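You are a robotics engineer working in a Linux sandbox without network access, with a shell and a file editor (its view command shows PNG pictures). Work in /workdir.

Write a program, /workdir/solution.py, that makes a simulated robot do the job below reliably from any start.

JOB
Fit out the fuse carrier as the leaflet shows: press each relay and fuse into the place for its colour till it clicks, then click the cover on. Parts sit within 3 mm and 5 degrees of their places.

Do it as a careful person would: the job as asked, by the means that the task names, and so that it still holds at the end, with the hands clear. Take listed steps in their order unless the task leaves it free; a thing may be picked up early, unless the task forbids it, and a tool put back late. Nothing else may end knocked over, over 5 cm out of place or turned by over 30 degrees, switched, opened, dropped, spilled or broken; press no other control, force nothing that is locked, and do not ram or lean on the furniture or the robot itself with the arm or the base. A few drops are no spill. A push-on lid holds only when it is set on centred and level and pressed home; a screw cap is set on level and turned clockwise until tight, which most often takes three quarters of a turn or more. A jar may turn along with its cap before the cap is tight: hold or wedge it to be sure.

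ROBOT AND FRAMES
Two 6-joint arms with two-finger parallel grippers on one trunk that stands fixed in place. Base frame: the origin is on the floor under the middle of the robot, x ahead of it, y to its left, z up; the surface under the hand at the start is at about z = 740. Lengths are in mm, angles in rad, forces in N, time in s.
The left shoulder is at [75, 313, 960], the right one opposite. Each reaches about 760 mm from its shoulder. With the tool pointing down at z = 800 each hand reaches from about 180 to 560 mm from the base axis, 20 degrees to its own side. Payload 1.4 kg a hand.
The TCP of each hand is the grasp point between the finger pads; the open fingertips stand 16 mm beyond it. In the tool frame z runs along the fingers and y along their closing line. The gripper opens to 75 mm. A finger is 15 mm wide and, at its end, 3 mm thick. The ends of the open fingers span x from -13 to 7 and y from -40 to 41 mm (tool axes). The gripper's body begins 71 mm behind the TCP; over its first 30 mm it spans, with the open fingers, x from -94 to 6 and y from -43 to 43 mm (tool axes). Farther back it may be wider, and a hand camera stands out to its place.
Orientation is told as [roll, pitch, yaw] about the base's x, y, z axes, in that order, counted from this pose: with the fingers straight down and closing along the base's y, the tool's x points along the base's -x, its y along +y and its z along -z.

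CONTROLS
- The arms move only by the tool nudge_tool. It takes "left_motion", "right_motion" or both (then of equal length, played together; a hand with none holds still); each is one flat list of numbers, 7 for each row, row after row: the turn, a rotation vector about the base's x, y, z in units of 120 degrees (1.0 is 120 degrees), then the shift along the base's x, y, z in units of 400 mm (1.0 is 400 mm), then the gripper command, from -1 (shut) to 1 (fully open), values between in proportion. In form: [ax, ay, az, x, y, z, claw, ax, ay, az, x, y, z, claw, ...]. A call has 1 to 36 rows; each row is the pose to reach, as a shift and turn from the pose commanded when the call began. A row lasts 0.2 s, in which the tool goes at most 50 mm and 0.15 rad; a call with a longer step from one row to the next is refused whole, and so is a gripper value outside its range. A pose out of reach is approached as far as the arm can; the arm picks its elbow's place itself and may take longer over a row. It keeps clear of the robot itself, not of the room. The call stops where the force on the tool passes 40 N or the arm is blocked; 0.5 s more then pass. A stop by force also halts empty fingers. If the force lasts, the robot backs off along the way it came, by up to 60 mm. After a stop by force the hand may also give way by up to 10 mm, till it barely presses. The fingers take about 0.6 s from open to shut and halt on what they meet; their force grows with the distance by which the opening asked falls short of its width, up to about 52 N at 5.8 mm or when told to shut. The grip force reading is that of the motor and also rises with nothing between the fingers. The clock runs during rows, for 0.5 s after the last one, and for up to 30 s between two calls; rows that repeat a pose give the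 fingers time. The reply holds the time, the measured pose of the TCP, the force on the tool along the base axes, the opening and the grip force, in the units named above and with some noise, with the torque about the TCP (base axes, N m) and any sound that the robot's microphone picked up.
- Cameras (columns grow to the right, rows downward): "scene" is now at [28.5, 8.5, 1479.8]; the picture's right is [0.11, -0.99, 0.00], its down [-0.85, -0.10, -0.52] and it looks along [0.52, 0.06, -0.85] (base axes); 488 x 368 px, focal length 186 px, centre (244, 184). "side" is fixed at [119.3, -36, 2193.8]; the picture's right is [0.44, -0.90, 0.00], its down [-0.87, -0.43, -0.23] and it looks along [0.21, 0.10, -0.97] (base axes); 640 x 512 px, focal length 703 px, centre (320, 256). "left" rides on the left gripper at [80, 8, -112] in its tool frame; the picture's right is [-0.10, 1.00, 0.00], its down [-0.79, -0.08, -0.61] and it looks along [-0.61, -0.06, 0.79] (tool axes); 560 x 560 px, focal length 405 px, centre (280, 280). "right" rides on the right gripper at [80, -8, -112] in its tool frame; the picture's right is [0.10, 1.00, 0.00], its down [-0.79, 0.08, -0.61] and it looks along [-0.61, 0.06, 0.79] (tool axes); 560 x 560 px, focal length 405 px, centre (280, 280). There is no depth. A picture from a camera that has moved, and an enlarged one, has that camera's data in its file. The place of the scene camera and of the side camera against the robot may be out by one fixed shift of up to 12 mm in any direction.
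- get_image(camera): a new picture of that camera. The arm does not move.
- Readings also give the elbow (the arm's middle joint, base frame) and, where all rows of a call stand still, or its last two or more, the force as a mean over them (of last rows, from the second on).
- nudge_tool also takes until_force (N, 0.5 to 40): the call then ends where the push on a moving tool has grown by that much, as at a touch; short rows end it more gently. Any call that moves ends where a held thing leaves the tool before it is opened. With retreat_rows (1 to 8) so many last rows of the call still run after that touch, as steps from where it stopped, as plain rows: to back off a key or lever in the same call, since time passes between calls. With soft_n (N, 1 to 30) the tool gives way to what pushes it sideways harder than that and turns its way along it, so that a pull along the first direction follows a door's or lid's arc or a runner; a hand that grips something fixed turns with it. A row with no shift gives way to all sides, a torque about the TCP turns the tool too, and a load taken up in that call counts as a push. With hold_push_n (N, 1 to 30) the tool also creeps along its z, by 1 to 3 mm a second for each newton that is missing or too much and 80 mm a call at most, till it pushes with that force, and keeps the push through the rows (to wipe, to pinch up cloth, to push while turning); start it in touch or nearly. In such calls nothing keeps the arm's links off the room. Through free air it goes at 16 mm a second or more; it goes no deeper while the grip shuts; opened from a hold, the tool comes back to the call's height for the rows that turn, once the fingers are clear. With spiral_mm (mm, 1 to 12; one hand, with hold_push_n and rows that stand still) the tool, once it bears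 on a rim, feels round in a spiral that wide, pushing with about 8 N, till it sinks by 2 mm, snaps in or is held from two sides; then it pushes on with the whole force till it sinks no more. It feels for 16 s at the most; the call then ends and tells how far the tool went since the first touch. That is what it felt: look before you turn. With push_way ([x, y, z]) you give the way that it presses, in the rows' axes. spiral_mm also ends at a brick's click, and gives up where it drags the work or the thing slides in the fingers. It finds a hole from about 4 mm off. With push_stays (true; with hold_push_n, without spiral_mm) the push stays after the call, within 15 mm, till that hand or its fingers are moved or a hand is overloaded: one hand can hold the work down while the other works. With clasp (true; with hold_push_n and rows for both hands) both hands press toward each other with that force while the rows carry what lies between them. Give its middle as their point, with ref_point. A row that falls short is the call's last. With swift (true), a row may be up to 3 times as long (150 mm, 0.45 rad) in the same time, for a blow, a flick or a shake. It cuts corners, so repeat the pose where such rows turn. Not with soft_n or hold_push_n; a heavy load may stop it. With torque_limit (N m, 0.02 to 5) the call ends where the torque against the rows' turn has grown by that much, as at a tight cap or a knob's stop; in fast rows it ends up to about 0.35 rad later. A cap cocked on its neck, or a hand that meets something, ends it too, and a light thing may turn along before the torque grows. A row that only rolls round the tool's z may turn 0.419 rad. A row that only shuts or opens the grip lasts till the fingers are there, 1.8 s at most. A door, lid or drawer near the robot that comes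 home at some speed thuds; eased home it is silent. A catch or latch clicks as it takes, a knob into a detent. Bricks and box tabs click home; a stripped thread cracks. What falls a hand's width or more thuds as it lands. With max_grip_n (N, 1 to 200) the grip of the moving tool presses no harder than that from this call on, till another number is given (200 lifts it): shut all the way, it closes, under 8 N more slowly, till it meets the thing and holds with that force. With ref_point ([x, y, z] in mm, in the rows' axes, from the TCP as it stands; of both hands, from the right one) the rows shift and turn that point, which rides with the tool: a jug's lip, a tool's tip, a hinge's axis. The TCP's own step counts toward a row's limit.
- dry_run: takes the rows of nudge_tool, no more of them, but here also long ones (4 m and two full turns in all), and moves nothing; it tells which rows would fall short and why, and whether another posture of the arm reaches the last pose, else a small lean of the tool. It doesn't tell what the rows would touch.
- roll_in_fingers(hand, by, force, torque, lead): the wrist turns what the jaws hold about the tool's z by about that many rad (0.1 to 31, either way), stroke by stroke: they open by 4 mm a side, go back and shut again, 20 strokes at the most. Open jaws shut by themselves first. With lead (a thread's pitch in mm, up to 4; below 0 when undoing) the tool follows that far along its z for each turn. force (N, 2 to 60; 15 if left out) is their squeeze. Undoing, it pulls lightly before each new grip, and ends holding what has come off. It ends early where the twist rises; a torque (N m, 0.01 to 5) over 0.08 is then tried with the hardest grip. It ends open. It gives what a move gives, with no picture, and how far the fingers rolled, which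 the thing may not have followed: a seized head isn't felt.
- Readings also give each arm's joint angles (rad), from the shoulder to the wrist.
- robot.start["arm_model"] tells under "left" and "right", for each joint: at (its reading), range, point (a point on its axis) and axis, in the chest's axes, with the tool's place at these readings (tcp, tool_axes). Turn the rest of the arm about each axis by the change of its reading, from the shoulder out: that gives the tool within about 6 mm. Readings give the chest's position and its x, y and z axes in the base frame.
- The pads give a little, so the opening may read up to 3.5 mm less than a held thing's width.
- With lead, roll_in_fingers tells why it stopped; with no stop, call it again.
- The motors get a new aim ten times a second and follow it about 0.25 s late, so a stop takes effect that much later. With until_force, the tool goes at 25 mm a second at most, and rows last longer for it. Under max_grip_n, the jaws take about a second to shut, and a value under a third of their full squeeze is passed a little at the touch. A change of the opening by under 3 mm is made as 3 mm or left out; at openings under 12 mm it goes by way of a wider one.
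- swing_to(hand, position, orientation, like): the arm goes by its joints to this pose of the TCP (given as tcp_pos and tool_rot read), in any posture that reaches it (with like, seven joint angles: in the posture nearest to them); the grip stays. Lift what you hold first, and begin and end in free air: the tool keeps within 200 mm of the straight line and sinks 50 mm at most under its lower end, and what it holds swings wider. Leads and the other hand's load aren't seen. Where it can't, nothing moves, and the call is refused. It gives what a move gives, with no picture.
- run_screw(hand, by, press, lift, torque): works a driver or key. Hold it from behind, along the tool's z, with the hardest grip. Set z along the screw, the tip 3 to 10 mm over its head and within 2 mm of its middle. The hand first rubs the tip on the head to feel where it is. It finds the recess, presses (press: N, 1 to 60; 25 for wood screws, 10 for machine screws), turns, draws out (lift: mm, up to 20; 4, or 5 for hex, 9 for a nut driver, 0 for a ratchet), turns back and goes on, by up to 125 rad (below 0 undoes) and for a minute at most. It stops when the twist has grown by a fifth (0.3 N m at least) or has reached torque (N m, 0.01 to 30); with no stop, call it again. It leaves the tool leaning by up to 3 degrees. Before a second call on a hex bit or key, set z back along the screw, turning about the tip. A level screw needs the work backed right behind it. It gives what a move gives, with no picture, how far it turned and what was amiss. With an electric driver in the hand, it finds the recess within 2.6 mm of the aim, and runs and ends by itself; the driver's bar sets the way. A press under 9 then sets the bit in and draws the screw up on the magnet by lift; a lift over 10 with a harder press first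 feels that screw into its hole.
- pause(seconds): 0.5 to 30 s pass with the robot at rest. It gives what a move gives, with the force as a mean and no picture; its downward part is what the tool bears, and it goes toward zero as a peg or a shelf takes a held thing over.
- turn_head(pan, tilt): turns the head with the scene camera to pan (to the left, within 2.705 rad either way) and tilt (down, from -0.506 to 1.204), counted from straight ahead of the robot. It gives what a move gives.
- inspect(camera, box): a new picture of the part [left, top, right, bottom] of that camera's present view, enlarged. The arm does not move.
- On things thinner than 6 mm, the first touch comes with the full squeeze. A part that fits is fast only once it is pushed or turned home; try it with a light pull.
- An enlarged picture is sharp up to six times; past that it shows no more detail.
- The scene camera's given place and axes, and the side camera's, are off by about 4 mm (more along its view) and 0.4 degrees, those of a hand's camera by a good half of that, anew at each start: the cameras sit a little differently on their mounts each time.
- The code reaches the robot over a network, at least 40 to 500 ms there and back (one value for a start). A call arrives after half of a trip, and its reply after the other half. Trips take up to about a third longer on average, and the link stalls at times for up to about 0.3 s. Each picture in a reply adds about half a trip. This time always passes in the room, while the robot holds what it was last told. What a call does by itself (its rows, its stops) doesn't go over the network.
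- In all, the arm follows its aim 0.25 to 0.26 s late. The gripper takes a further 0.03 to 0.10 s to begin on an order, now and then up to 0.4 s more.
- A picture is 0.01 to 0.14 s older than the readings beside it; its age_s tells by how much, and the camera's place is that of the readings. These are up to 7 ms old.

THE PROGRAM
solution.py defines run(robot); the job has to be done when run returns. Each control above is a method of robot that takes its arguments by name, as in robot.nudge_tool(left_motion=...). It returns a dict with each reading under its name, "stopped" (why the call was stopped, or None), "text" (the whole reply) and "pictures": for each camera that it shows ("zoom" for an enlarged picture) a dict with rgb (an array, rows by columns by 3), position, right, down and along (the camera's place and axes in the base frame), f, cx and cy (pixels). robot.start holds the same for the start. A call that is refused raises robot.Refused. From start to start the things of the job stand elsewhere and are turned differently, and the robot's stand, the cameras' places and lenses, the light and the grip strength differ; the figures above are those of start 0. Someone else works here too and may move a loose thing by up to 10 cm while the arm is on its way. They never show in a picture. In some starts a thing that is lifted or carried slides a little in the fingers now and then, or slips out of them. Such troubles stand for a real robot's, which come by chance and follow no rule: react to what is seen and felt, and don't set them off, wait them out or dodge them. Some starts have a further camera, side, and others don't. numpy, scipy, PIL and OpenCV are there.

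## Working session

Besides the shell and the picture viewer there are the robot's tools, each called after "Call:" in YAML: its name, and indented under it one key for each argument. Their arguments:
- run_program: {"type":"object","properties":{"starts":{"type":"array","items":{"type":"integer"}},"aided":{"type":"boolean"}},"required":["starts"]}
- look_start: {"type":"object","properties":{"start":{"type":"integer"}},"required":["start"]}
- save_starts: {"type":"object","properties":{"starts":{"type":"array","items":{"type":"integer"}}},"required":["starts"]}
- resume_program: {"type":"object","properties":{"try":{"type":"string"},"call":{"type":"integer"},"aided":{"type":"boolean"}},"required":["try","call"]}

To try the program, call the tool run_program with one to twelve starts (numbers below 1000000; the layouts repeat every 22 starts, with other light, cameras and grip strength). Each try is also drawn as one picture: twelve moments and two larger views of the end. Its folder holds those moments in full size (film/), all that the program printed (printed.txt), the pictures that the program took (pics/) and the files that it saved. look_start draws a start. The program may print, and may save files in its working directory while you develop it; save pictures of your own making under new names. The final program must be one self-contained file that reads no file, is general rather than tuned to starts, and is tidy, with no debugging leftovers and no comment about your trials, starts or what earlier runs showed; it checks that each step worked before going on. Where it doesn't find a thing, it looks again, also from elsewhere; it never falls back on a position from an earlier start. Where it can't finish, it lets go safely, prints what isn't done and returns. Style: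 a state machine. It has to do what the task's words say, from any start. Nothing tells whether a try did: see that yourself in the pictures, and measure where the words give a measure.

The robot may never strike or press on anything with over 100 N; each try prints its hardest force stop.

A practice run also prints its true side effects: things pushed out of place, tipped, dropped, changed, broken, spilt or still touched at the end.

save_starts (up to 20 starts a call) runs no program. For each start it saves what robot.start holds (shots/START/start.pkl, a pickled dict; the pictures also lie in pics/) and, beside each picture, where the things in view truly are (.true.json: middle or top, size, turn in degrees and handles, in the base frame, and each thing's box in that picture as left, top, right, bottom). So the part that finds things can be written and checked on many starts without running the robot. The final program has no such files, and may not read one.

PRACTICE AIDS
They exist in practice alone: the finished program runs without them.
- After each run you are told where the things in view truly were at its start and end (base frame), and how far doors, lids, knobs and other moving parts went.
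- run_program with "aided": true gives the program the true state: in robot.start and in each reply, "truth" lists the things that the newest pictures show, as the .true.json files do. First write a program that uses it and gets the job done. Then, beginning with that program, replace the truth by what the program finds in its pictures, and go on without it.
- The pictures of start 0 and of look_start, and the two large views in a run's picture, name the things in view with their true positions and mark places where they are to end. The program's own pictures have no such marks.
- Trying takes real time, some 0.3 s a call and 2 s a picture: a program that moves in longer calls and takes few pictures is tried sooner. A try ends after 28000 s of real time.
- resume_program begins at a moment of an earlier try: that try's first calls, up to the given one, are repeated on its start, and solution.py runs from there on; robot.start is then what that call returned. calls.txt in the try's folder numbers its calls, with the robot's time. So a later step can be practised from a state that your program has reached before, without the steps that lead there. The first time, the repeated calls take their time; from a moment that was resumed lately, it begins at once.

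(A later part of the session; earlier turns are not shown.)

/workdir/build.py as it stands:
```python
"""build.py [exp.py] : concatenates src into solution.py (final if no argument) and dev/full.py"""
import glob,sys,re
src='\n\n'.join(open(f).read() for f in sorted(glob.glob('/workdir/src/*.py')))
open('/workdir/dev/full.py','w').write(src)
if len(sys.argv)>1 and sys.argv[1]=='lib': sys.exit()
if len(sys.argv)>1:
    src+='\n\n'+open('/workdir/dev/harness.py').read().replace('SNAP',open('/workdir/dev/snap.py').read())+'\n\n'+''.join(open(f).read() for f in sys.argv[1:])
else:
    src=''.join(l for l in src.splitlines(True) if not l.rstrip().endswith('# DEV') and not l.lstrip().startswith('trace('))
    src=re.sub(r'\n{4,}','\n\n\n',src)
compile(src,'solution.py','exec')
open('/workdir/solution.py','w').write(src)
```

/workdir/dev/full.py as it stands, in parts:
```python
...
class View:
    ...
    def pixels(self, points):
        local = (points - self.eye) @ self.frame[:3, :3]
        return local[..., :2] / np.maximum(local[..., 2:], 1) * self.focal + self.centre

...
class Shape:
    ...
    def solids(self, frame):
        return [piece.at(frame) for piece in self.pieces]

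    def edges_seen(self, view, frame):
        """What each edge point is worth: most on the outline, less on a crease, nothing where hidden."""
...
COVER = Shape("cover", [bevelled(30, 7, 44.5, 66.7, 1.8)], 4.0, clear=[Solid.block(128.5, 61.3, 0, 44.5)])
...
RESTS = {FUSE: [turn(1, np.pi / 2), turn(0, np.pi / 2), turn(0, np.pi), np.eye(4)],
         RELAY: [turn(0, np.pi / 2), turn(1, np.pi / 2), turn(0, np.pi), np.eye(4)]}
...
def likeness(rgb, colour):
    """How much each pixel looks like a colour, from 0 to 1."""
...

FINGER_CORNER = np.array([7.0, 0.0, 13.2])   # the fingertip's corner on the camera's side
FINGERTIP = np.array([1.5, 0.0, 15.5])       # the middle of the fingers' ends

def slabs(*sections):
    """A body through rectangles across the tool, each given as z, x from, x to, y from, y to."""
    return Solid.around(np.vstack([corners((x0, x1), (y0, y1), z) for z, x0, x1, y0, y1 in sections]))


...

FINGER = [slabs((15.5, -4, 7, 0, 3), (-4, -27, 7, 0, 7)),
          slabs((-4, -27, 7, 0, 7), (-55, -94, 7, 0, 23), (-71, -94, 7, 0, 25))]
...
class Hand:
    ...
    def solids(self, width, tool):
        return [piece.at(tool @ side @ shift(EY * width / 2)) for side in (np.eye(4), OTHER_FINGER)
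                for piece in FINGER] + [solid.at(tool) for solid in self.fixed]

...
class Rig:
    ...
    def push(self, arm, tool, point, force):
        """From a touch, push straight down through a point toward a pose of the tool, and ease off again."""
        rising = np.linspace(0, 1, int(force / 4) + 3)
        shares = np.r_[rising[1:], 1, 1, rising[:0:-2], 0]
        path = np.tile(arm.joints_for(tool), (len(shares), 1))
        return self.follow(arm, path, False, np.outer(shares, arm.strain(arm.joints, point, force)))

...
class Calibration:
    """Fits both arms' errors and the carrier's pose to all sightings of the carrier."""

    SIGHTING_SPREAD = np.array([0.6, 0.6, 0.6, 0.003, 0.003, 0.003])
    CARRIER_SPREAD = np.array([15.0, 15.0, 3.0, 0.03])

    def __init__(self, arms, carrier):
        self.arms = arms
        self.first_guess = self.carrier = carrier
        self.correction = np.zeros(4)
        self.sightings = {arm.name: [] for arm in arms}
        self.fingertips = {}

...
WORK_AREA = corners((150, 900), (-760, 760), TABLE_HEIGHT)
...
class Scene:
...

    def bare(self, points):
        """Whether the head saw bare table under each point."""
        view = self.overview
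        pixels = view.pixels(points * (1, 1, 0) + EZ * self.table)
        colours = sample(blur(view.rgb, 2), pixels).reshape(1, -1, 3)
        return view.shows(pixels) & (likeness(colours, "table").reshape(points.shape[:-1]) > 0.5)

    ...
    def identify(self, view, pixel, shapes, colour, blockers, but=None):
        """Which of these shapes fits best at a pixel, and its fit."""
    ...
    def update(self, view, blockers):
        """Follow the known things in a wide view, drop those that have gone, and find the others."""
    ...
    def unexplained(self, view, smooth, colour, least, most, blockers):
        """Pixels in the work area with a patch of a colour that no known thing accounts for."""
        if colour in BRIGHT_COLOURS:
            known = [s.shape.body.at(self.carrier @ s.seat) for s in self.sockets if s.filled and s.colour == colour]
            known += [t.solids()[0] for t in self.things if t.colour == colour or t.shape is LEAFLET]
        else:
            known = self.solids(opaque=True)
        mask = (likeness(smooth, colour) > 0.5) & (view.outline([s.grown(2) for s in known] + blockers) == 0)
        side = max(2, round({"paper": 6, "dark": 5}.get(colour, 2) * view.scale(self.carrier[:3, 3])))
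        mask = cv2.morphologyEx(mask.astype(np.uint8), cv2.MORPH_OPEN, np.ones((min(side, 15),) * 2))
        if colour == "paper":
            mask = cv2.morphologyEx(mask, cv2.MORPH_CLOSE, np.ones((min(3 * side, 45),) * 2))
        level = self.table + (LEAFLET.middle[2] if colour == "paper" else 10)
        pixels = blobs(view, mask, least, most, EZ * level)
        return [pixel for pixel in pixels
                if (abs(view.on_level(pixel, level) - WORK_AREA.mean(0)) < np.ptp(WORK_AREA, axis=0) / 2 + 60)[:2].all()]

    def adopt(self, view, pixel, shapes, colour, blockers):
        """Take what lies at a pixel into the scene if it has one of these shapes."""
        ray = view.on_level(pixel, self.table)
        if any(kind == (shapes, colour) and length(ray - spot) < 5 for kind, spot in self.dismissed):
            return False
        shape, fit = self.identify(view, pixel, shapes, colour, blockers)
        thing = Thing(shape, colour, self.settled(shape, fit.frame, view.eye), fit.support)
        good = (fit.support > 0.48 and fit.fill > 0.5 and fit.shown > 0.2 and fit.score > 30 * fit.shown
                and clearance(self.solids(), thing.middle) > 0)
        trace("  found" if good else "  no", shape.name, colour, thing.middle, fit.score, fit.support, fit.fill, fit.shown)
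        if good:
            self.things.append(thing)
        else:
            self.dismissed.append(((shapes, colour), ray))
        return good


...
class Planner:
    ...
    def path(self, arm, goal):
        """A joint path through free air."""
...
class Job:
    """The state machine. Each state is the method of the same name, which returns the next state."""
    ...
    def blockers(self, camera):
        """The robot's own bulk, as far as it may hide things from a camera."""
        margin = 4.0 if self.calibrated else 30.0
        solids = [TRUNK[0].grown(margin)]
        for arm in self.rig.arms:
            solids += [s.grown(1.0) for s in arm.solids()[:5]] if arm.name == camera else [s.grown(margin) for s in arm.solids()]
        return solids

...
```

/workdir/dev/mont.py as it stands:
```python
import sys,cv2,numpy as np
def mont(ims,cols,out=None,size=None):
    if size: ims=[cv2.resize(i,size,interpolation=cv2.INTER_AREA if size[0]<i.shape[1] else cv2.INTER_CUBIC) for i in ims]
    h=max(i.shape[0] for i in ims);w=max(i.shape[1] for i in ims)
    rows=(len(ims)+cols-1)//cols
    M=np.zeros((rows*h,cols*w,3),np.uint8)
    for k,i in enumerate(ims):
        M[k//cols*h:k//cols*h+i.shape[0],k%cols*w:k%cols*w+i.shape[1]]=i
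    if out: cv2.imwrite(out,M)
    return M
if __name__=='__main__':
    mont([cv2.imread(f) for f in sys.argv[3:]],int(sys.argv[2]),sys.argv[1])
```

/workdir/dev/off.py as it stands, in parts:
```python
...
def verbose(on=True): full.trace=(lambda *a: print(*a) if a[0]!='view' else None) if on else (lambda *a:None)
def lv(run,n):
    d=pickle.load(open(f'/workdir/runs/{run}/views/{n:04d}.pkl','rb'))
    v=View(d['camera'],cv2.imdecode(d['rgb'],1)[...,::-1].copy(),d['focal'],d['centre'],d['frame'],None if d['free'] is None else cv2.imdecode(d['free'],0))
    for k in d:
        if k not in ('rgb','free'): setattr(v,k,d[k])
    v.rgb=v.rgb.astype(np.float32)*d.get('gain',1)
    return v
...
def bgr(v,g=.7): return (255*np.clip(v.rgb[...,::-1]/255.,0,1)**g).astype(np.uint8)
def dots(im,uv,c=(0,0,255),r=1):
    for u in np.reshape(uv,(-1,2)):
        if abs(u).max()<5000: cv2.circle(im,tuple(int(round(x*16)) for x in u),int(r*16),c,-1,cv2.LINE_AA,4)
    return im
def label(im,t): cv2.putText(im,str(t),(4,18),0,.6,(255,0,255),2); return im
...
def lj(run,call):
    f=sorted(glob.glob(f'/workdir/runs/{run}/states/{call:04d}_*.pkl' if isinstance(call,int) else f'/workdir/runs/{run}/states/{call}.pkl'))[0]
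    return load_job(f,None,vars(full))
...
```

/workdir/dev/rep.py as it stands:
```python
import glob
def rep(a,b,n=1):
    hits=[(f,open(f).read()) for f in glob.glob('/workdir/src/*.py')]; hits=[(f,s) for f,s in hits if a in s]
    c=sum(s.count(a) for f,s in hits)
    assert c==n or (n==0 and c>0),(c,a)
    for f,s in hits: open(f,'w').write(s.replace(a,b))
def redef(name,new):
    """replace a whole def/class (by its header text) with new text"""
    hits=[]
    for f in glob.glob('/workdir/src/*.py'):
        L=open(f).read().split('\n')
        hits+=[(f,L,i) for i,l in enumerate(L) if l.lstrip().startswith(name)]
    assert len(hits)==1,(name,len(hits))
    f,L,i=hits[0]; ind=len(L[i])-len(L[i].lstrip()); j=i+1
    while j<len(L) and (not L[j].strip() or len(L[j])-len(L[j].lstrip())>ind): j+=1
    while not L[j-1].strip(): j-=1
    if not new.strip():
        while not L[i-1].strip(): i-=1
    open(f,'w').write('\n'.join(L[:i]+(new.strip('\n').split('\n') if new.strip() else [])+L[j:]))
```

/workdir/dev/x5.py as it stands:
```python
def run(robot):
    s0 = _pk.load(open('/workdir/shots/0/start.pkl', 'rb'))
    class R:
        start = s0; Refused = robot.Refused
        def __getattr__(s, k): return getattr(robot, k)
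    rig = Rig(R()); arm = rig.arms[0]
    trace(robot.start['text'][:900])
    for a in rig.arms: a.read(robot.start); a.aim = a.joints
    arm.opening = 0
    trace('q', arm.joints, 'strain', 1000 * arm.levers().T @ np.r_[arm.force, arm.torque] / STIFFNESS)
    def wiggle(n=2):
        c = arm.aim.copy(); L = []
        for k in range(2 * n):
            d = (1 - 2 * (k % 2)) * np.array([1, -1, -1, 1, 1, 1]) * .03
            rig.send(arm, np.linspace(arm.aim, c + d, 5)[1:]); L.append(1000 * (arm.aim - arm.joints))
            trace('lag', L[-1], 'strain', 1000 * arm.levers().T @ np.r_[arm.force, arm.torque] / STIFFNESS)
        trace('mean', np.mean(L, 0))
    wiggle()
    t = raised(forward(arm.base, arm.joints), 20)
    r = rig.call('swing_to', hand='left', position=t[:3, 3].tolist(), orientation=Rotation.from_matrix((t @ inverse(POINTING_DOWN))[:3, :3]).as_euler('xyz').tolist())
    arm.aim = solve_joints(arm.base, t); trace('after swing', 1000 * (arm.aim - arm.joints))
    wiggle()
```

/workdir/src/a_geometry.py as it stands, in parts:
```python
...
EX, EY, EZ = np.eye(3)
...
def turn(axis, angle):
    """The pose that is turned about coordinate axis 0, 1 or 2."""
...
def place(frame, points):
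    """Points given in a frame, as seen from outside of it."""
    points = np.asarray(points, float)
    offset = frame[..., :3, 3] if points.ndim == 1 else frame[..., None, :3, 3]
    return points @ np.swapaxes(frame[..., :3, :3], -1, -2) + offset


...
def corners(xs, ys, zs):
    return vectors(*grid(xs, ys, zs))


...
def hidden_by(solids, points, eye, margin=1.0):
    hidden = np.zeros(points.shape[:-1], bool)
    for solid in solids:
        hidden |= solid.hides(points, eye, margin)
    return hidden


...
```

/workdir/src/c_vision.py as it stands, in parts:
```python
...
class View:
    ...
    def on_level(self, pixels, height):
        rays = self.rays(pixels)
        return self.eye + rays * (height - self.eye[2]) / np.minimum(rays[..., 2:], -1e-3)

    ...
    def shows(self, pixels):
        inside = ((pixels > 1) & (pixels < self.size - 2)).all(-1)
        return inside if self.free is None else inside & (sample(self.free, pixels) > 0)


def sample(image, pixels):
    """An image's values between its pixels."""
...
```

```bash
cd /workdir && dev/lg 019_start2 40 | grep -E "tips|calibrated|SETBACK|landed|borne|push|sits|stopped|reach|laid|held" | cut -c1-150
```

```text
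c47 v17 58s tips [ 6.4 0.63 13.15] [ 7.06 -0.2 13.28]
c73 v29 95s tips [ 4.24 -1.2 16.77] [ 7.49 -0.92 9.59]
c74 v29 98s calibrated [479.35 201.28 780.36] [(array([ 1.24,  0.02, -0.26, -0.79,  0.17, -1.69]), array([-0.35, -0.14, -0.16])), (array([ 1.25, -0.63
c89 v33 107s   reach right black [345.53 117.71 752.36] 42.00 [75.]
c96 v35 115s   held [0] [75.69] [1.] [ 0.02 -4.9 12.01] inf
c111 v39 137s   held [1] [-14.76] [0.61] [-0.09 -0.34 18.6 ] 0.58
c117 v41 146s   landed 0.04 [ 2.39 -0.51 11.06] [-0.2 0.2 1.5]
c118 v41 147s   borne 0.13 [ 2.4 -0.59 10.97] [-1.2 -0.6 3.8]
c123 v43 151s   landed 1.98 [0.44 0.87 9.12] [-0.2 -0.2 0.1]
c124 v43 153s   borne 4.37 [-0.18 0.23 6.73] [-1.5 0. -0.5]
c125 v43 155s   push 18.00 1 [-0.5 0.12 -0.49 -0.14 0.13 -0.08] [-2.1 0.8 1.1]
c129 v45 158s   sits K1 True 0.81 0.00 0.98 [ 0.2 0.3 0.37 0.49 -0.3 -0.06]
c143 v47 166s   reach right yellow [559.18 -60.82 752.36] 42.00 [67.5]
c153 v49 175s   held [0] [67.6] [0.98] [ 0.08 -3.98 15.79] inf
c169 v53 200s   held [1] [-22.] [0.85] [-2.97 0.31 15.37] 0.40
c177 v55 209s   landed 1.88 [1.06 1. 9.22] [-0.7 0.1 0.5]
c178 v55 210s   borne 5.47 [-0.29 0.69 5.63] [-1.8 0.1 -0.4]
c179 v55 213s   push 18.00 1 [-0.05 0.62 -0.86 -0.13 -0. -0.26] [ 0.2 -0.2 2.3]
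c183 v57 216s   sits K2 True 0.88 1.00 0.89 [ 0.04 -0.12 0.18 -0.69 -0.41 0.01]
c197 v59 223s   reach right black [ 269.7 -110.96 752.36] 42.00 [-82.5]
c205 v61 232s   held [0] [-82.12] [0.97] [-0.13 -1.63 11.85] inf
c208 v61 238s   laid [ 0.51 1.52 -1.1 0.37 -0.32 0.09] [350.2 -21.27 752.36]
c210 v61 240s   reach right black [340. -10. 752.36] 42.00 [90.]
c219 v63 249s   held [0] [96.46] [0.89] [-0.05 -3.93 11.92] inf
c234 v67 271s   held [1] [-6.34] [0.99] [-0.58 -0.34 13.13] 0.39
c242 v69 281s   landed 1.21 [ 0.15 -1.22 9.89] [-0.5 0.7 0.2]
c243 v69 283s   borne 5.00 [-1.07 -0.63 6.1 ] [ 1.9 -0.6 4.2]
c244 v69 286s   push 18.00 1 [-0.81 -0.31 -0.55 0.03 0.02 0.06] [-0.5 0.3 3. ]
c248 v71 289s   sits K3 True 0.89 0.00 0.90 [-0.12 -0.07 -0.02 -0.12 -0.51 1.22]
c262 v73 298s   reach left blue [605.43 177.46 752.36] 0.00 [-102.17]
c282 v76 318s   reach left blue [605.19 215.94 752.36] 42.00 [-127.5]
c293 v78 330s   held [0] [-130.11] [0.65] [ 0.35 2.4 13.46] inf
c296 v78 339s   laid [ 2.86 -2.81 1.91 -0.76 -0.5 -0.09] [341.55 -16.88 752.36]
c298 v78 341s   reach right blue [340. -32. 752.36] 42.00 [90.]
c309 v80 351s   held [0] [87.79] [0.82] [ 0.05 -0.09 12.82] inf
c325 v84 376s   held [1] [-21.73] [0.92] [ 0.66 -0.33 13.99] 0.44
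c331 v86 383s   landed 1.33 [ 0.84 -0.44 9.77] [-0.1 0.3 0.1]
c332 v86 384s   borne 5.04 [-0.78 -0.48 6.06] [-0.5 0.5 2.1]
c333 v86 387s   push 18.00 1 [-0.36 -0.84 -1.01 -0.04 -0.11 0.08] [-1.1 0.3 1.3]
c337 v88 389s   sits K4 True 0.91 0.97 0.96 [-0.06 0.59 0.17 0.44 -0.28 0.23]
c351 v90 397s   reach left green [561.9 498.46 744.86] 41.00 [67.5]
c361 v92 405s   held [1] [67.43] [0.38] [ 1.57 -0.29 8.3 ] inf
c364 v92 411s   laid [ 0.4 -1.99 2.79 -0.08 -0.18 -0.62] [350.93 -33.21 744.86]
c366 v92 413s   reach right green [340. -32. 744.86] 41.00 [90.]
c377 v94 422s   held [1] [89.84] [0.39] [ 2.23 -0.05 7.63] inf
c391 v98 441s   held [0] [-15.53] [0.86] [ 0.33 -3.51 9.34] 0.32
c398 v100 449s   landed 2.00 [-0.35 0.81 10. ] [-0.6 0.9 1.2]
c399 v100 451s   borne 5.29 [-0.22 1.08 6.71] [-1.1 0.1 0.9]
c400 v100 453s   push 18.00 1 [ 0.09 0.78 -0.24 -0.07 0.24 0.24] [-0.7 0.7 6. ]
c404 v102 456s   sits F1 True 0.82 0.99 0.95 [-0.12 -0.04 -0.18 0.27 0.03 -0.06]
c418 v104 463s   reach left yellow [288.95 171.87 744.86] 41.00 [97.5]
c425 v106 470s   held [1] [97.4] [0.45] [ 3.9 -0.29 6.81] inf
c428 v106 475s   laid [ 2.26 -0.9 2.3 -0.2 -0.56 0.01] [347.31 -1.78 744.86]
c430 v106 476s   reach right yellow [340. -10. 744.86] 41.00 [82.5]
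c438 v108 485s   held [1] [82.3] [0.5] [3.65 0. 8.47] inf
c452 v112 503s   held [0] [-14.98] [0.72] [ 0.34 0.41 11.16] 0.45
c458 v114 510s   landed 1.80 [ 1.08 0.08 10.2 ] [ 0. -0.1 1.1]
c459 v114 512s   borne 4.38 [ 0.18 -0.18 7.62] [-1.5 1.2 3.4]
c460 v114 514s   push 18.00 1 [ 0.22 0.13 0.06 0.17 -0.07 0.04] [-0.1 0.9 1.7]
```

```bash
cd /workdir && cat src/f_sight.py; cd dev; python3 -c "
from off import *
v=lv('019_start1',73); im=bgr(v); print(im.shape); dots(im,v.pixels(np.array([[267,-783,760],[262,-806,760]])),r=4); cv2.imwrite('../v/m1.png',cv2.resize(im,None,fx=.75,fy=.75,interpolation=cv2.INTER_AREA))"
```

```text
# ------------------------------------------------------- recognising things
# Pictures are balanced so that the table has TABLE_COLOUR.

TABLE_COLOUR = np.array([180.0, 169.0, 144.0])
HUES = {"red": (2, 11, 0.3), "orange": (21, 8, 0.3), "yellow": (49, 9, 0.4), "green": (131, 35, 0.25),
        "blue": (222, 35, 0.33), "wood": (33, 5.5, 0.32)}   # hue and its tolerance in degrees, least saturation
BRIGHT_COLOURS = ("red", "orange", "yellow", "green", "blue")


def likeness(rgb, colour):
    """How much each pixel looks like a colour, from 0 to 1."""
    def above(value, limit, softness):
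        return np.clip(0.5 + (value - limit) / softness, 0, 1)

    hue, saturation, value = cv2.split(cv2.cvtColor(np.float32(rgb / TABLE_COLOUR[0]), cv2.COLOR_RGB2HSV))
    warmth = (rgb[..., 0] - rgb[..., 2]) / (rgb.max(-1) + 1)
    if colour == "black":
        glossy = 0.75 * above(0.07, warmth, 0.06) * above(0.9, value, 0.1)
        return np.maximum(above(0.47, value, 0.15), glossy) * above(0.38, saturation, 0.1)
    if colour == "dark":
        return above(0.55, value, 0.15) * above(0.38, saturation, 0.1)
    if colour == "paper":
        return above(0.14, warmth, 0.05) * above(value, 0.55, 0.1) * above(0.2, saturation, 0.1)
    if colour == "table":
        return above(warmth, 0.14, 0.05) * above(0.32, saturation, 0.06) * above(value, 0.45, 0.1)
    middle, tolerance, least = HUES[colour]
    return (above(tolerance, abs((hue - middle + 180) % 360 - 180), 3) * above(saturation, least, 0.1)
            * above(value, 0.16, 0.08))


def blobs(view, mask, least, most, point):
    """The middles of a mask's patches whose areas, in mm2 near a point's level, lie in a range."""
    _, _, boxes, middles = cv2.connectedComponentsWithStats(mask.astype(np.uint8))
    areas = [area / view.scale(view.on_level(middle, point[2])) ** 2 if area > 5 else 0
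             for area, middle in zip(boxes[1:, 4], middles[1:])]
    return [middles[1 + i] for i in np.argsort(areas)[::-1] if least < areas[i] < most]


@dataclass
class Fit:
    """A pose found in a picture."""
    frame: np.ndarray
    score: float     # for ranking rival poses in the same picture
    support: float   # the share of the edges that were found
    fill: float      # the share of the body that has its colour
    shown: float     # the share of the edges that aren't hidden


class Patch:
    """The part of a picture round one thing, made ready for matching a shape."""

    def __init__(self, view, point, radius, colour, blockers, pixels=170):
        self.source = view, point, radius, colour
        self.view = view = view.around(point, radius, pixels / radius)
        self.scale = view.scale(point)
        self.grain = 1 / min(self.scale, self.source[0].scale(point))   # the finest detail, in mm
        self.blockers = [solid for solid in blockers if view.outline([solid]).any()]
        known = view.outline(self.blockers) > 0
        self.own = likeness(blur(view.rgb, 0.7), colour)
        foreign = 1 - likeness(blur(view.rgb, 0.7), "table")
        self.layers = np.log(view.rgb + 25) / 0.08
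        self.judged = (view.free > 0) & ~known
        if colour in HUES:
            self.judged |= (view.free > 0) & (self.own > 0.5)
            self.layers = np.dstack([self.layers, 3 * self.own])
            foreign = np.clip(foreign - self.own, 0, 1)
        self.votes = np.dstack([2 * self.own - 1, foreign - 0.5]) * self.judged[..., None]

    def match(self, shape, frame, reach):
        """Look for each of a shape's edges up to `reach` mm to either side of where it should be."""
        view, worth = self.view, shape.edges_seen(self.view, frame)
        seen = np.flatnonzero(worth)
        points = place(frame, shape.points[seen])
        seen = seen[view.shows(view.pixels(points)) & ~hidden_by(self.blockers, points, view.eye, 0)]
        pixels, normals = across(view, place(frame, shape.points[seen]), shape.directions[seen] @ frame[:3, :3].T)
        span = max(reach, 1.5 * self.grain) * self.scale
        count = int(np.clip(span / 0.5, 3, 16))
        offsets = np.arange(-count - 1, count + 2) * span / count
        spots = pixels[:, None] + offsets[:, None] * normals[:, None]
        stride = normals[:, None] * max(span / count, 0.9 * self.grain * self.scale)
        contrast = length(sample(self.layers, spots + stride) - sample(self.layers, spots - stride))
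        before, here, after = contrast[:, :-2], contrast[:, 1:-1], contrast[:, 2:]
        strength = here ** 2 / (here ** 2 + 1) * ((here >= before) & (here > after))
        peak = (strength * here ** 0.2 * np.exp(-0.7 * (offsets[1:-1] / span) ** 2)).argmax(1)
        before, here, after, strength = (a[np.arange(len(peak)), peak] for a in (before, here, after, strength))
        between = np.clip((after - before) / np.maximum(4 * here - 2 * before - 2 * after, 1e-6), -0.5, 0.5)
        found = pixels + normals * (offsets[peak + 1] + between * span / count)[:, None]
        return Matches(view, shape.points[seen], found, normals, worth[seen] * strength, worth[seen])

    def regions(self, shape, frame):
        """Masks of a shape's body and of the rest of it."""
        body = self.view.outline([shape.body.at(frame)])
        return np.dstack([body, self.view.outline(shape.solids(frame)[1:]) & ~body])

    def judge(self, shape, frame, slack=0.3):
        slack = max(slack, 0.6 * self.grain, 0.006 * shape.radius)
        matches = self.match(shape, frame, 2.5 * slack)
        found = (matches.weights * np.exp(-0.5 * (matches.misses(frame) / slack) ** 2)).sum()
        worth, regions = matches.worth.sum(), self.regions(shape, frame)
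        score = (found - 0.4 * worth) + (regions * self.votes).sum() / (2 * shape.spacing * self.scale) ** 2
        body = (regions[..., 0] > 0) & self.judged
        return Fit(frame, score, found / (worth + 1), self.own[body].sum() / (body.sum() + 1),
                   worth / shape.edges_seen(self.view, frame).sum())

    def refine(self, shape, frame, spread, reach, expected=None):
        """Draw a pose onto the edges, looking less and less far for them."""
        expected = frame if expected is None else expected
        for step in np.geomspace(reach, max(0.45, 1.5 * self.grain), 6):
            frame = fit_pose(frame, [self.match(shape, frame, step)], 0.35 * step, expected, spread)
        return self.judge(shape, frame)

    def slide(self, shape, frames, level):
        """Slide each pose over the picture, on its level or at its distance; gives the best places, best first."""
        view = self.view
        slopes = [cv2.Sobel(self.layers, -1, dx, 1 - dx) / 4 for dx in (1, 0)]
        edges = ((slopes[0] + 1j * slopes[1]) ** 2).sum(-1)
        edges *= view.free / (abs(edges) + 6)
        image = np.dstack([self.votes / (2 * shape.spacing * self.scale) ** 2, edges.real, edges.imag]).astype(np.float32)
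        found = []
        for frame in frames:
            worth = shape.edges_seen(view, frame)
            seen = worth > 0
            pixels, normals = across(view, place(frame, shape.points[seen]), shape.directions[seen] @ frame[:3, :3].T)
            columns, rows = np.clip(np.round(pixels).astype(int), 0, view.size - 1).T
            drawn = np.zeros_like(edges)
            np.add.at(drawn, (rows, columns), worth[seen] * (normals @ (1, 1j)) ** 2)
            template = np.dstack([self.regions(shape, frame), drawn.real, drawn.imag]).astype(np.float32)
            scores = cv2.matchTemplate(image, template[rows.min():rows.max() + 1, columns.min():columns.max() + 1],
                                       cv2.TM_CCORR)
            _, top, _, corner = cv2.minMaxLoc(scores)
            middle = place(frame, shape.middle)
            pixel = view.pixels(middle) + corner - (columns.min(), rows.min())
            moved_to = view.on_level(pixel, middle[2]) if level else view.eye + view.rays(pixel) * length(middle - view.eye)
            found.append((top - 0.35 * worth.sum(), shift(moved_to - middle) @ frame))
        return [frame for _, frame in sorted(found, key=lambda pair: -pair[0])]

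    def search(self, shape, frames, spread, level=True):
        """The best fit that can be reached from any of these poses."""
        coarse = Patch(*self.source, self.blockers, pixels=40)
        fits = [self.refine(shape, frame, spread, 2.5 * coarse.grain) for frame in coarse.slide(shape, frames, level)[:8]]
        return max(fits, key=lambda fit: fit.score)


def lying_poses(shape, view, pixel, level, leaning=False):
    """All the ways in which a thing may lie on a level with its body at a pixel."""
    rests = list(RESTS.get(shape, [np.eye(4)]))
    if leaning:
        rests += [turn(axis, angle * DEG) @ rests[0] for axis in (0, 1) for angle in (-40, -18, 18, 40)]
    frames = []
    for rest in rests:
        yaws = np.arange(0, 180 if abs(rest[2, 2]) > 0.99 else 360, 12 if shape in RESTS else 5) * DEG
        if shape is LEAFLET:
            yaws = heading(view.rays(pixel)) + np.arange(-135, -44, 5) * DEG
        for frame in shape.resting(turn(2, yaws) @ rest, level):
            middle = place(frame, shape.middle)
            frames.append(shift(view.on_level(pixel, middle[2]) - middle) @ frame)
    return frames


def read_plan(view, leaflet):
    """The colours that the leaflet's picture from above gives to K1..K4 and F1..F8."""
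    expected = leaflet @ PLAN_ON_LEAFLET
    patch = Patch(view, expected[:3, 3], 100, "dark", [])
    fit = max((patch.refine(PLAN, expected @ shift(start), spread_of((10, 10, 8), 0.02, expected), 5)
               for start in corners((-7, 0, 7), (-7, 0, 7), 0)), key=lambda fit: fit.score)
    maps = np.dstack([likeness(blur(patch.view.rgb, 0.7), colour) for colour in BRIGHT_COLOURS])
    colours = []
    for spot in np.vstack([RELAY_PLACES, FUSE_PLACES]):
        area = (spot + corners(np.arange(-8, 9), np.arange(-9, 10, 3), 0)) * PLAN_SCALE
        shares = sample(maps, patch.view.pixels(place(fit.frame, area))).mean(0)
        colours.append(BRIGHT_COLOURS[shares.argmax()] if shares.max() > 0.12 else "black")
    trace("leaflet", fit.support, fit.fill, colours)
    return colours if fit.support > 0.5 and "black" not in colours[len(RELAY_PLACES):] else None
(896, 1908, 3)
```

View /workdir/v/m1.png

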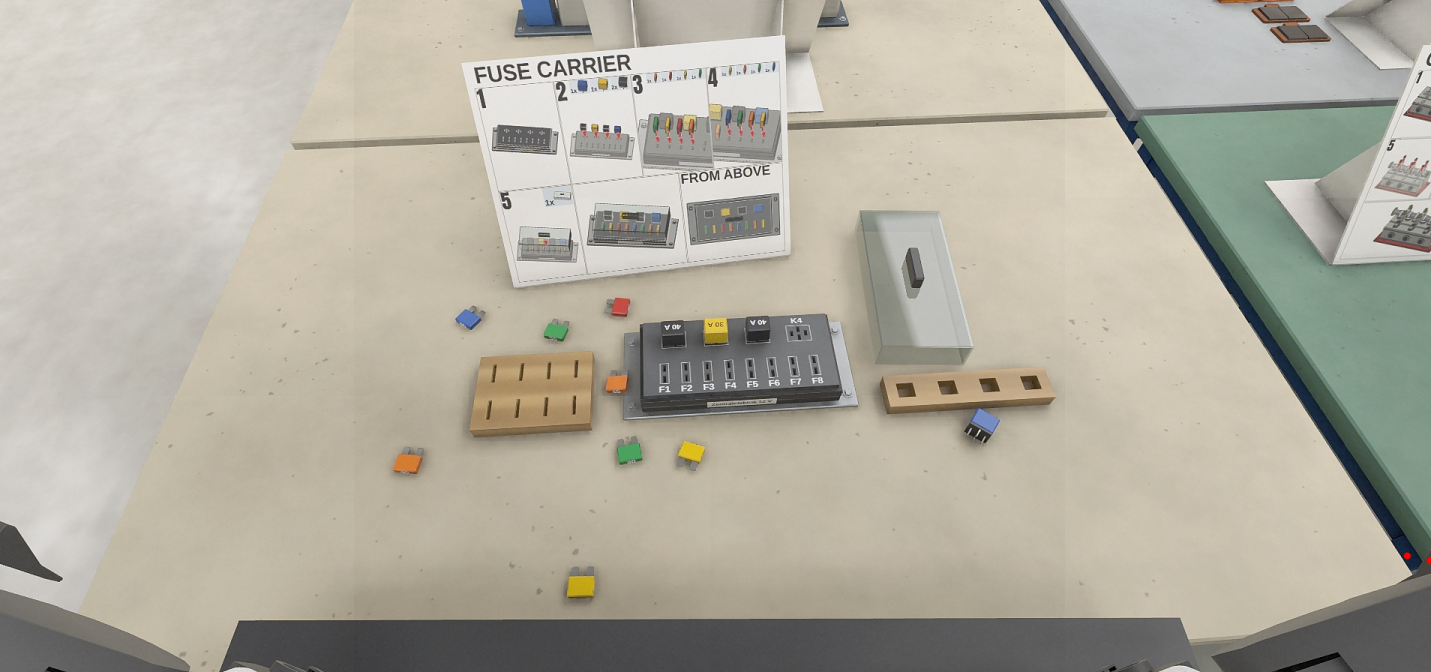

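```bash
cd /workdir && python3 - <<'E'
import sys; sys.path.insert(0,'dev')
from rep import *
rep("FINGER_CORNER = np.array([7.0, 0.0, 13.2])","FINGER_CORNER = np.array([7.0, 0.0, 14.2])")
rep("FINGERTIP = np.array([1.5, 0.0, 15.5])","FINGERTIP = np.array([1.5, 0.0, 16.0])")
rep("slabs((15.5, -4, 7, 0, 3)","slabs((16, -4, 7, 0, 3)")
rep("np.array([15.0, 15.0, 3.0, 0.03])","np.array([15.0, 15.0, 1.0, 0.03])")
rep("rising = np.linspace(0, 1, int(force / 4) + 3)","rising = np.linspace(0, 1, min(int(force / 1.5) + 2, 16))")
rep("rising[:0:-2], 0]","rising[:0:-4], 0]")
rep("np.ptp(WORK_AREA, axis=0) / 2 + 60)[:2].all()]","np.ptp(WORK_AREA, axis=0) / 2 + 60 * EX)[:2].all()]")
redef("def bare(self",'''    def bare(self, points, view=None):
        """Whether a view, or else the head's last one, shows bare table under each point."""
        view = view or self.overview
        pixels = view.pixels(points * (1, 1, 0) + EZ * self.table)
        colours = sample(view.rgb, pixels[..., None, :] + corners((-2, 0, 2), (-2, 0, 2), 0)[:, :2]).mean(-2)
        return view.shows(pixels) & (likeness(colours.reshape(1, -1, 3), "table").reshape(points.shape[:-1]) > 0.5)

    def on_table(self, view, spot, blockers):
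        """Whether a spot is mostly surrounded by table and by the things known to be on it."""
        ring = spot + place(turn(2, np.arange(16) * np.pi / 8), 48 * EX)
        ring = ring[view.shows(view.pixels(ring)) & ~hidden_by(blockers, ring, view.eye, 0)]
        return len(ring) > 4 and (self.bare(ring, view) | hidden_by(self.solids(), ring, view.eye, 5)).mean() > 0.55
''')
rep('''            return False
        shape, fit = self.identify(view, pixel, shapes, colour, blockers)
''','''            return False
        if shapes[0] in RESTS and not self.on_table(view, view.on_level(pixel, self.table + 8), blockers):
            return False
        shape, fit = self.identify(view, pixel, shapes, colour, blockers)
''')
E
grep -n "def sample" -A8 src/c_vision.py; grep -n "def hidden_by" -A8 src/a_geometry.py
cat > dev/only.py <<'E'
_read = Job.read_leaflet
def _only(self):
    s = _read(self)
    self.scene.sockets = [k for k in self.scene.sockets if k.name in ONLY]
    return s
Job.read_leaflet = _only
E
echo "ONLY=['cover']; MOST_SETBACKS=3" > dev/x5.py; python3 build.py dev/only.py dev/x5.py; cd dev; python3 - <<'E'
from off import *
j=lj('019_start1',253); verbose()
sc=j.scene; sc.things=[t for t in sc.things if t.shape not in RESTS]; sc.dismissed.clear()
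v=lv('019_start1',73); sc.overview=v
for a in j.rig.arms: a.joints=v.arms[a.name]['joints']
sc.update(v,j.blockers('scene'))
print(sc.bare(corners(np.arange(230, 700, 22), np.arange(-560, 561, 22), 740)[:,None]+np.zeros((8,3))).mean())
E
```

```text
63:def sample(image, pixels):
64-    """An image's values between its pixels."""
65-    count = int(np.prod(pixels.shape[:-1]))
66-    spots = np.zeros((count // 512 + 1, 512, 2), np.float32)
67-    spots.reshape(-1, 2)[:count] = np.clip(pixels.reshape(-1, 2), -9, 9000)
68-    values = cv2.remap(image, spots, None, cv2.INTER_LINEAR, borderMode=cv2.BORDER_REPLICATE)
69-    return values.reshape((-1,) + image.shape[2:])[:count].reshape(pixels.shape[:-1] + image.shape[2:])
70-
71-
147:def hidden_by(solids, points, eye, margin=1.0):
148-    hidden = np.zeros(points.shape[:-1], bool)
149-    for solid in solids:
150-        hidden |= solid.hides(points, eye, margin)
151-    return hidden
152-
153-
154-def clearance(solids, points, most=40.0):
155-    """Distance of each point from the nearest body, up to a most."""
  found fuse red [619.19 146.14 746.87] 66.15892647946825 0.7535225212393043 0.9367858295238233 1.0
  found fuse orange [365.92 384.89 746.87] 78.2822459226708 0.7678093041273258 0.987310877178767 0.9999999999999998
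  found fuse orange [485.26 137.35 750.56] 67.3464708258567 0.7274084676450969 0.9766829743241034 1.0
  found fuse yellow [219.94 150.72 746.87] 77.70232390450539 0.7257125598773835 0.9917826505602241 1.0000000000000002
  found fuse yellow [388.07  34.18 748.22] 68.48788564494289 0.6495759681291459 0.9726070672659457 1.0
  found fuse green [384.99 112.06 746.87] 72.97919661548426 0.7897068064708508 0.9319754909290271 1.0000000000000002
  found fuse green [572.04 233.21 746.87] 67.15653350560862 0.8010277988409648 0.8778129158988534 0.9999999999999998
  found relay blue [ 430.65 -337.06  754.37] 67.33421442323734 0.7652283367808356 0.5814613326290619 0.9999999999999998
  found fuse blue [592.29 361.45 746.87] 64.29679554890704 0.7912922123837295 0.8549295154093683 1.0
  no relay black [ 176.8  -397.09  768.67] 17.445103899470247 0.41274170212003874 0.9339581003121598 0.27687021071359813
0.785204991087344
```

Call:
run_program:
  starts: [4,7]

```text
start 4: the program ran to its end; ended at 313 s after 155 calls; force stops 0; side effects: none; picture: runs/020_start4/film.png
truly, at the start (base frame, mm): blade fuse middle [599.0, 259.0, 744.0], turned 83.0 degrees; blade fuse middle [324.0, 180.0, 744.0], turned 88.0 degrees; blade fuse middle [582.0, 92.0, 744.0], turned -162.0 degrees; blade fuse middle [366.0, 127.0, 744.0], turned -102.0 degrees; blade fuse middle [344.0, 22.0, 744.0], turned -103.0 degrees; blade fuse middle [611.0, 5.0, 744.0], turned -68.0 degrees; blade fuse middle [383.0, 207.0, 744.0], turned 105.0 degrees; blade fuse middle [442.0, 180.0, 749.0], turned 92.0 degrees; relay middle [393.0, -70.0, 752.0], turned 9.0 degrees; relay middle [382.0, -284.0, 752.0], turned -143.0 degrees; relay middle [322.0, -408.0, 752.0], turned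 -95.0 degrees; relay middle [256.0, -164.0, 752.0], turned 16.0 degrees; fuse cover middle [634.0, -397.0, 773.0], turned -115.0 degrees; fuse rack middle [460.0, 287.0, 750.0], turned -88.0 degrees; relay rack middle [445.0, -284.0, 750.0], turned -88.0 degrees
truly, at the end (base frame, mm): blade fuse middle [599.0, 259.0, 744.0], turned 83.0 degrees; blade fuse middle [324.0, 180.0, 744.0], turned 88.0 degrees; blade fuse middle [582.0, 92.0, 744.0], turned -162.0 degrees; blade fuse middle [366.0, 127.0, 744.0], turned -102.0 degrees; blade fuse middle [344.0, 22.0, 744.0], turned -103.0 degrees; blade fuse middle [611.0, 5.0, 744.0], turned -68.0 degrees; blade fuse middle [383.0, 207.0, 744.0], turned 105.0 degrees; blade fuse middle [442.0, 180.0, 749.0], turned 92.0 degrees; relay middle [392.0, -1.0, 752.0], turned 14.0 degrees; relay middle [382.0, -284.0, 752.0], turned -143.0 degrees; relay middle [322.0, -408.0, 752.0], turned -95.0 degrees; relay middle [256.0, -164.0, 752.0], turned 16.0 degrees; fuse cover middle [494.0, 18.0, 806.0], turned -88.0 degrees; relay rack middle [445.0, -284.0, 750.0], turned -88.0 degrees
Done: all relays and fuses and the cover are home.

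start 7: the program ran to its end; ended at 255 s after 157 calls; force stops 0; side effects: none; picture: runs/020_start7/film.png
truly, at the start (base frame, mm): blade fuse middle [452.0, 407.0, 744.0], turned -173.0 degrees; blade fuse middle [677.0, -6.0, 744.0], turned 114.0 degrees; blade fuse middle [337.0, -24.0, 744.0], turned -176.0 degrees; blade fuse middle [505.0, 281.0, 744.0], turned -60.0 degrees; blade fuse middle [574.0, 191.0, 744.0], turned 88.0 degrees; blade fuse middle [306.0, 152.0, 744.0], turned 144.0 degrees; blade fuse middle [290.0, 276.0, 744.0], turned -164.0 degrees; blade fuse middle [584.0, 254.0, 744.0], turned 17.0 degrees; relay middle [393.0, -22.0, 752.0], turned 21.0 degrees; relay middle [393.0, -204.0, 752.0], turned -106.0 degrees; relay middle [644.0, -182.0, 752.0], turned 31.0 degrees; relay middle [393.0, 95.0, 752.0], turned 101.0 degrees; fuse cover middle [744.0, -341.0, 773.0], turned -53.0 degrees; fuse rack middle [441.0, 238.0, 750.0], turned -75.0 degrees; relay rack middle [546.0, -309.0, 750.0], turned -75.0 degrees
truly, at the end (base frame, mm): blade fuse middle [452.0, 407.0, 744.0], turned -173.0 degrees; blade fuse middle [677.0, -6.0, 744.0], turned 114.0 degrees; blade fuse middle [337.0, -24.0, 744.0], turned -176.0 degrees; blade fuse middle [505.0, 281.0, 744.0], turned -60.0 degrees; blade fuse middle [574.0, 191.0, 744.0], turned 88.0 degrees; blade fuse middle [306.0, 152.0, 744.0], turned 144.0 degrees; blade fuse middle [290.0, 276.0, 744.0], turned -164.0 degrees; blade fuse middle [584.0, 254.0, 744.0], turned 17.0 degrees; relay middle [393.0, -22.0, 752.0], turned 21.0 degrees; relay middle [393.0, -204.0, 752.0], turned -106.0 degrees; relay middle [644.0, -182.0, 752.0], turned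 31.0 degrees; relay middle [393.0, 95.0, 752.0], turned 101.0 degrees; fuse cover middle [744.0, -341.0, 773.0], turned -53.0 degrees
Not done: cover
```

```bash
cd /workdir && dev/lg 020_start4 72 | cut -c1-150; dev/lg 020_start7 72 | cut -c1-150
```

```text
c76 v29 92s tips [ 5.71 0.29 16.45] [ 7.08 -0.91 16.59]
c77 v29 95s calibrated [489.96 9.83 780.37] [(array([-1.2 ,  0.28, -0.36, -0.39,  0.25,  2.12]), array([ 0.17,  0.76, -0.05])), (array([-1.88,  1.83, 
c78 v30 95s STATE READ_LEAFLET None t=170
c79 v31 96s leaflet 0.98 0.63 ['black', 'yellow', 'black', 'blue', 'green', 'yellow', 'red', 'orange', 'blue', 'green', 'orange', 'yellow']
c79 v31 96s STATE CHOOSE None t=170
c95 v33 102s gone relay black [387.24 -82.57 752.37] 0.06 0.00 1.00
c95 v33 104s STATE APPROACH cover t=170
c95 v33 104s   reach right dark [ 619.8 -408.91 795.97] 72.00 [-30.]
c97 v34 107s   seen 0.80 0.88 0.53 [ -0.08 -10.71 -2.99 -0.37 0.17 0.2 ] -3.90
c97 v34 107s   reach right dark [ 615.65 -417.6 795.97] 72.00 [-30.]
c99 v35 109s   seen 0.74 0.87 0.56 [ 2.6 -2.25 -3.23 -0.34 0.35 0.19] -4.45
c99 v35 109s STATE GRASP cover t=186
c100 v35 109s   settle [-0.25 1.66 1.83]
c101 v35 110s   settle [0.2 0.27 1.55]
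c103 v35 111s   at grasp [ 0.65 0.24 -0.05 -0.16 -0.07 -0.05] [-3.4 1.3 -0.3]
c105 v35 114s STATE DECIDE cover t=197
c106 v36 114s   hold right 59.60 0.61 0.90 0.38 [ 1.89 0.02 -3.76 0.29 1.15 0.11]
c106 v36 114s   held [0] [-31.29] [0.71] [-0.15 -6.06 48.2 ] 1.04
c106 v36 114s STATE SET_IN cover t=197
c109 v37 119s   hold right 59.60 0.73 0.99 0.43 [-4.64 -0.1 5.2 -0.57 -0.95 -0.12]
c111 v38 121s   settle [-1.34 -2.59 0.67]
c112 v38 122s   settle [2.29 0.15 3.06]
c113 v38 123s   settle [2.11 0.45 2.85]
c114 v38 124s   landed 0.80 [0.85 0.3 6.7 ] [-0.3 0.1 -0.4]
c115 v38 126s   borne 1.30 [-0.67 1.18 6.2 ] [-0.9 0.8 -1.6]
c117 v39 127s   hold right 59.60 0.72 0.99 0.43 [-0.63 0. 0.96 -0.54 -0.03 -0.34]
c119 v40 129s   settle [2.23 0.77 3.98]
c120 v40 130s   settle [ 0.67 -0.74 1.69]
c121 v40 131s   landed 1.29 [-0.67 0.03 6.21] [-0.4 0.3 -1.9]
c122 v40 133s   borne 3.42 [0.17 1.26 4.08] [-1.9 -0.3 -0.9]
c122 v40 133s STATE PRESS cover t=225
c123 v40 136s   push 18.00 0 [-1.1 0.55 1.73 -0.02 -0.19 0.49] [-2.2 -1. 0.2]
c124 v40 140s   push 28.00 0 [-0.22 1.42 2.81 0.05 0.09 0.18] [-1.2 -1.8 -1.7]
c125 v40 144s   push 36.00 0 [-0.78 -0.14 1.93 0.05 -0.32 0.04] [-2.2 -2.1 -2.3]
c127 v40 146s STATE CHECK cover t=244
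c129 v42 147s   sits cover False 0.77 1.00 0.53 [-0.12 0.27 3.17 -1.1 -1.91 -0.48]
c129 v42 147s STATE PRESS_AGAIN cover t=244
c132 v42 152s   settle [-1.16 2.03 -1.34]
c133 v42 153s   settle [-0.41 2.97 -4.27]
c134 v42 154s   settle [ 4.88 -2. 7.6 ]
c135 v42 154s   settle [-0.18 1.33 -2.56]
c137 v42 158s   push 18.00 0 [-0.24 1.3 0.8 0.27 0.3 0.26] [ 0.2 -0.4 0.1]
c138 v42 161s   push 28.00 0 [-0.03 1.27 0.89 -0.03 -0.27 0.06] [-0.7 0.3 1. ]
c139 v42 164s   push 36.00 0 [-0.37 1.1 0.4 0.26 0.31 0.29] [-2.5 0.9 3.3]
c141 v42 165s STATE CHECK cover t=284
c143 v44 167s   sits cover False 0.62 0.00 0.60 [ 0.72 -0.06 2.07 -1.95 -0.43 -1.38]
c143 v44 167s STATE PRESS_AGAIN cover t=284
c145 v44 168s   settle [-1.23 0.83 -2.47]
c146 v44 169s   settle [ 0.72 -0.2 2.93]
c147 v44 169s   settle [ 0.52 -0.15 0.82]
c149 v44 173s   push 18.00 0 [ 0.16 -0.29 2.8 -0.22 -0.15 0.2 ] [-2.3 2. -0.1]
c150 v44 176s   TEXT heard: snap
c150 v44 176s   push 28.00 1 [-1.16 1.84 -4.38 0.64 0.54 -0.2 ] [-1.7 0.4 2.3]
c152 v44 177s STATE CHECK cover t=307
c154 v46 178s   sits cover True 0.87 0.00 0.50 [-0.08 -0.22 -1.29 0.08 0.12 0.08]
c154 v46 178s STATE CHOOSE cover t=307
c154 v46 178s STATE FINISH cover t=307
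c73 v29 90s tips [ 5. 0.2 16.76] [ 6.87 -0.01 13.61]
c74 v29 92s calibrated [524.3 -5.56 779.8 ] [(array([-0.08,  0.51, -0.7 ,  1.66,  0.62, -0.54]), array([ 0.31, -0.14, -4.22])), (array([-0.45,  0.31, 
c75 v30 93s STATE READ_LEAFLET None t=161
c76 v31 94s leaflet 0.97 0.88 ['black', 'yellow', 'black', 'blue', 'green', 'yellow', 'red', 'orange', 'blue', 'green', 'orange', 'yellow']
c76 v31 94s STATE CHOOSE None t=161
c89 v33 100s STATE APPROACH cover t=161
c89 v33 100s   reach right dark [ 739.41 -343.27 795.4 ] 72.00 [-60.]
c91 v34 103s   seen 0.75 0.99 0.52 [ 3. -1.05 -1.73 -0.16 -0.04 2.89] -2.14
c91 v34 103s   reach right dark [ 724.33 -358.08 795.4 ] 26.00 [-60.]
c93 v35 106s SETBACK the thing isn't where it was
c93 v35 106s STATE RECOVER cover t=176
c93 v35 106s STATE CHOOSE cover t=176
c107 v37 115s STATE APPROACH cover t=181
c107 v37 115s   reach right dark [ 739.24 -343.44 795.4 ] 72.00 [-60.]
c109 v38 118s   seen 0.74 0.99 0.53 [ 3.19 -0.63 -1.72 -0.14 -0.01 2.67] -2.09
c109 v38 118s   reach right dark [ 725.87 -357.49 795.4 ] 72.00 [-60.]
c111 v39 120s   seen 0.66 0.98 0.65 [13.09 11.27 -1.78 -0.23 -0.07 -1.77] -2.39
c111 v39 120s   reach right dark [ 714.36 -369.44 795.4 ] 72.00 [-60.]
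c113 v40 123s   seen 0.44 0.78 0.69 [ 5.38 1.39 -0.39 0.02 -0.03 -4.4 ] -0.43
c113 v40 123s STATE GRASP cover t=194
c114 v40 125s   settle [-2.29 -1.72 -1.23]
c115 v40 125s   settle [ 0.73 -0.23 0.23]
c117 v40 127s   at grasp [ 3.27 0.07 6.56 -0.26 -0.62 -0.23] [-1.4 -0.3 1.3]
c118 v40 127s SETBACK the fingers shut to 0 mm
c118 v40 127s STATE RECOVER cover t=205
c120 v40 128s STATE CHOOSE cover t=209
c134 v42 135s gone cover dark [ 756.71 -339.87 795.4 ] 0.37 0.05 1.00
c134 v42 138s STATE APPROACH cover t=213
c134 v42 138s   reach right dark [ 739. -343.49 795.4 ] 72.00 [-60.]
c136 v43 142s   seen 0.74 1.00 0.51 [ 2.72 -0.74 -1.78 -0.13 0.02 3.03] -2.09
c136 v43 142s   reach right dark [ 719.57 -361.99 795.4 ] 26.00 [-60.]
c138 v44 144s SETBACK the thing isn't where it was
c138 v44 144s STATE RECOVER cover t=228
c138 v44 144s STATE CHOOSE cover t=228
c152 v46 155s STATE APPROACH cover t=233
c152 v46 155s   reach right dark [ 739. -343.47 795.4 ] 72.00 [-60.]
c154 v47 159s   seen 0.72 1.00 0.51 [ 2.71 -2.02 -1.33 -0.19 0.02 3.88] -1.80
c154 v47 159s   reach right dark [ 720.51 -361.42 795.4 ] 26.00 [-60.]
c156 v48 162s SETBACK the thing isn't where it was
c156 v48 162s STATE RECOVER cover t=250
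c156 v48 162s STATE FINISH cover t=250
```

```bash
cd /workdir/dev; python3 - <<'E'
from off import *
ims=[]
for run,n,m in [('020_start4',36,37),('020_start4',37,38),('020_start4',40,40)]:
    v=lv(run,n); a=v.arms[v.camera]; hold=lv(run,m).arms[v.camera]['hold']; f=a['tool']@hold
    ims.append(label(dots(bgr(v),v.pixels(place(f,COVER.points[COVER.edges_seen(v,f)>0])),(255,0,255),.8),n))
for run,n in [('020_start4',41),('020_start4',45),('020_start7',34)]:
    ims.append(label(bgr(lv(run,n)),n))
mont(ims,3,'../v/m1.png')
E
```

```text
(no output)
```

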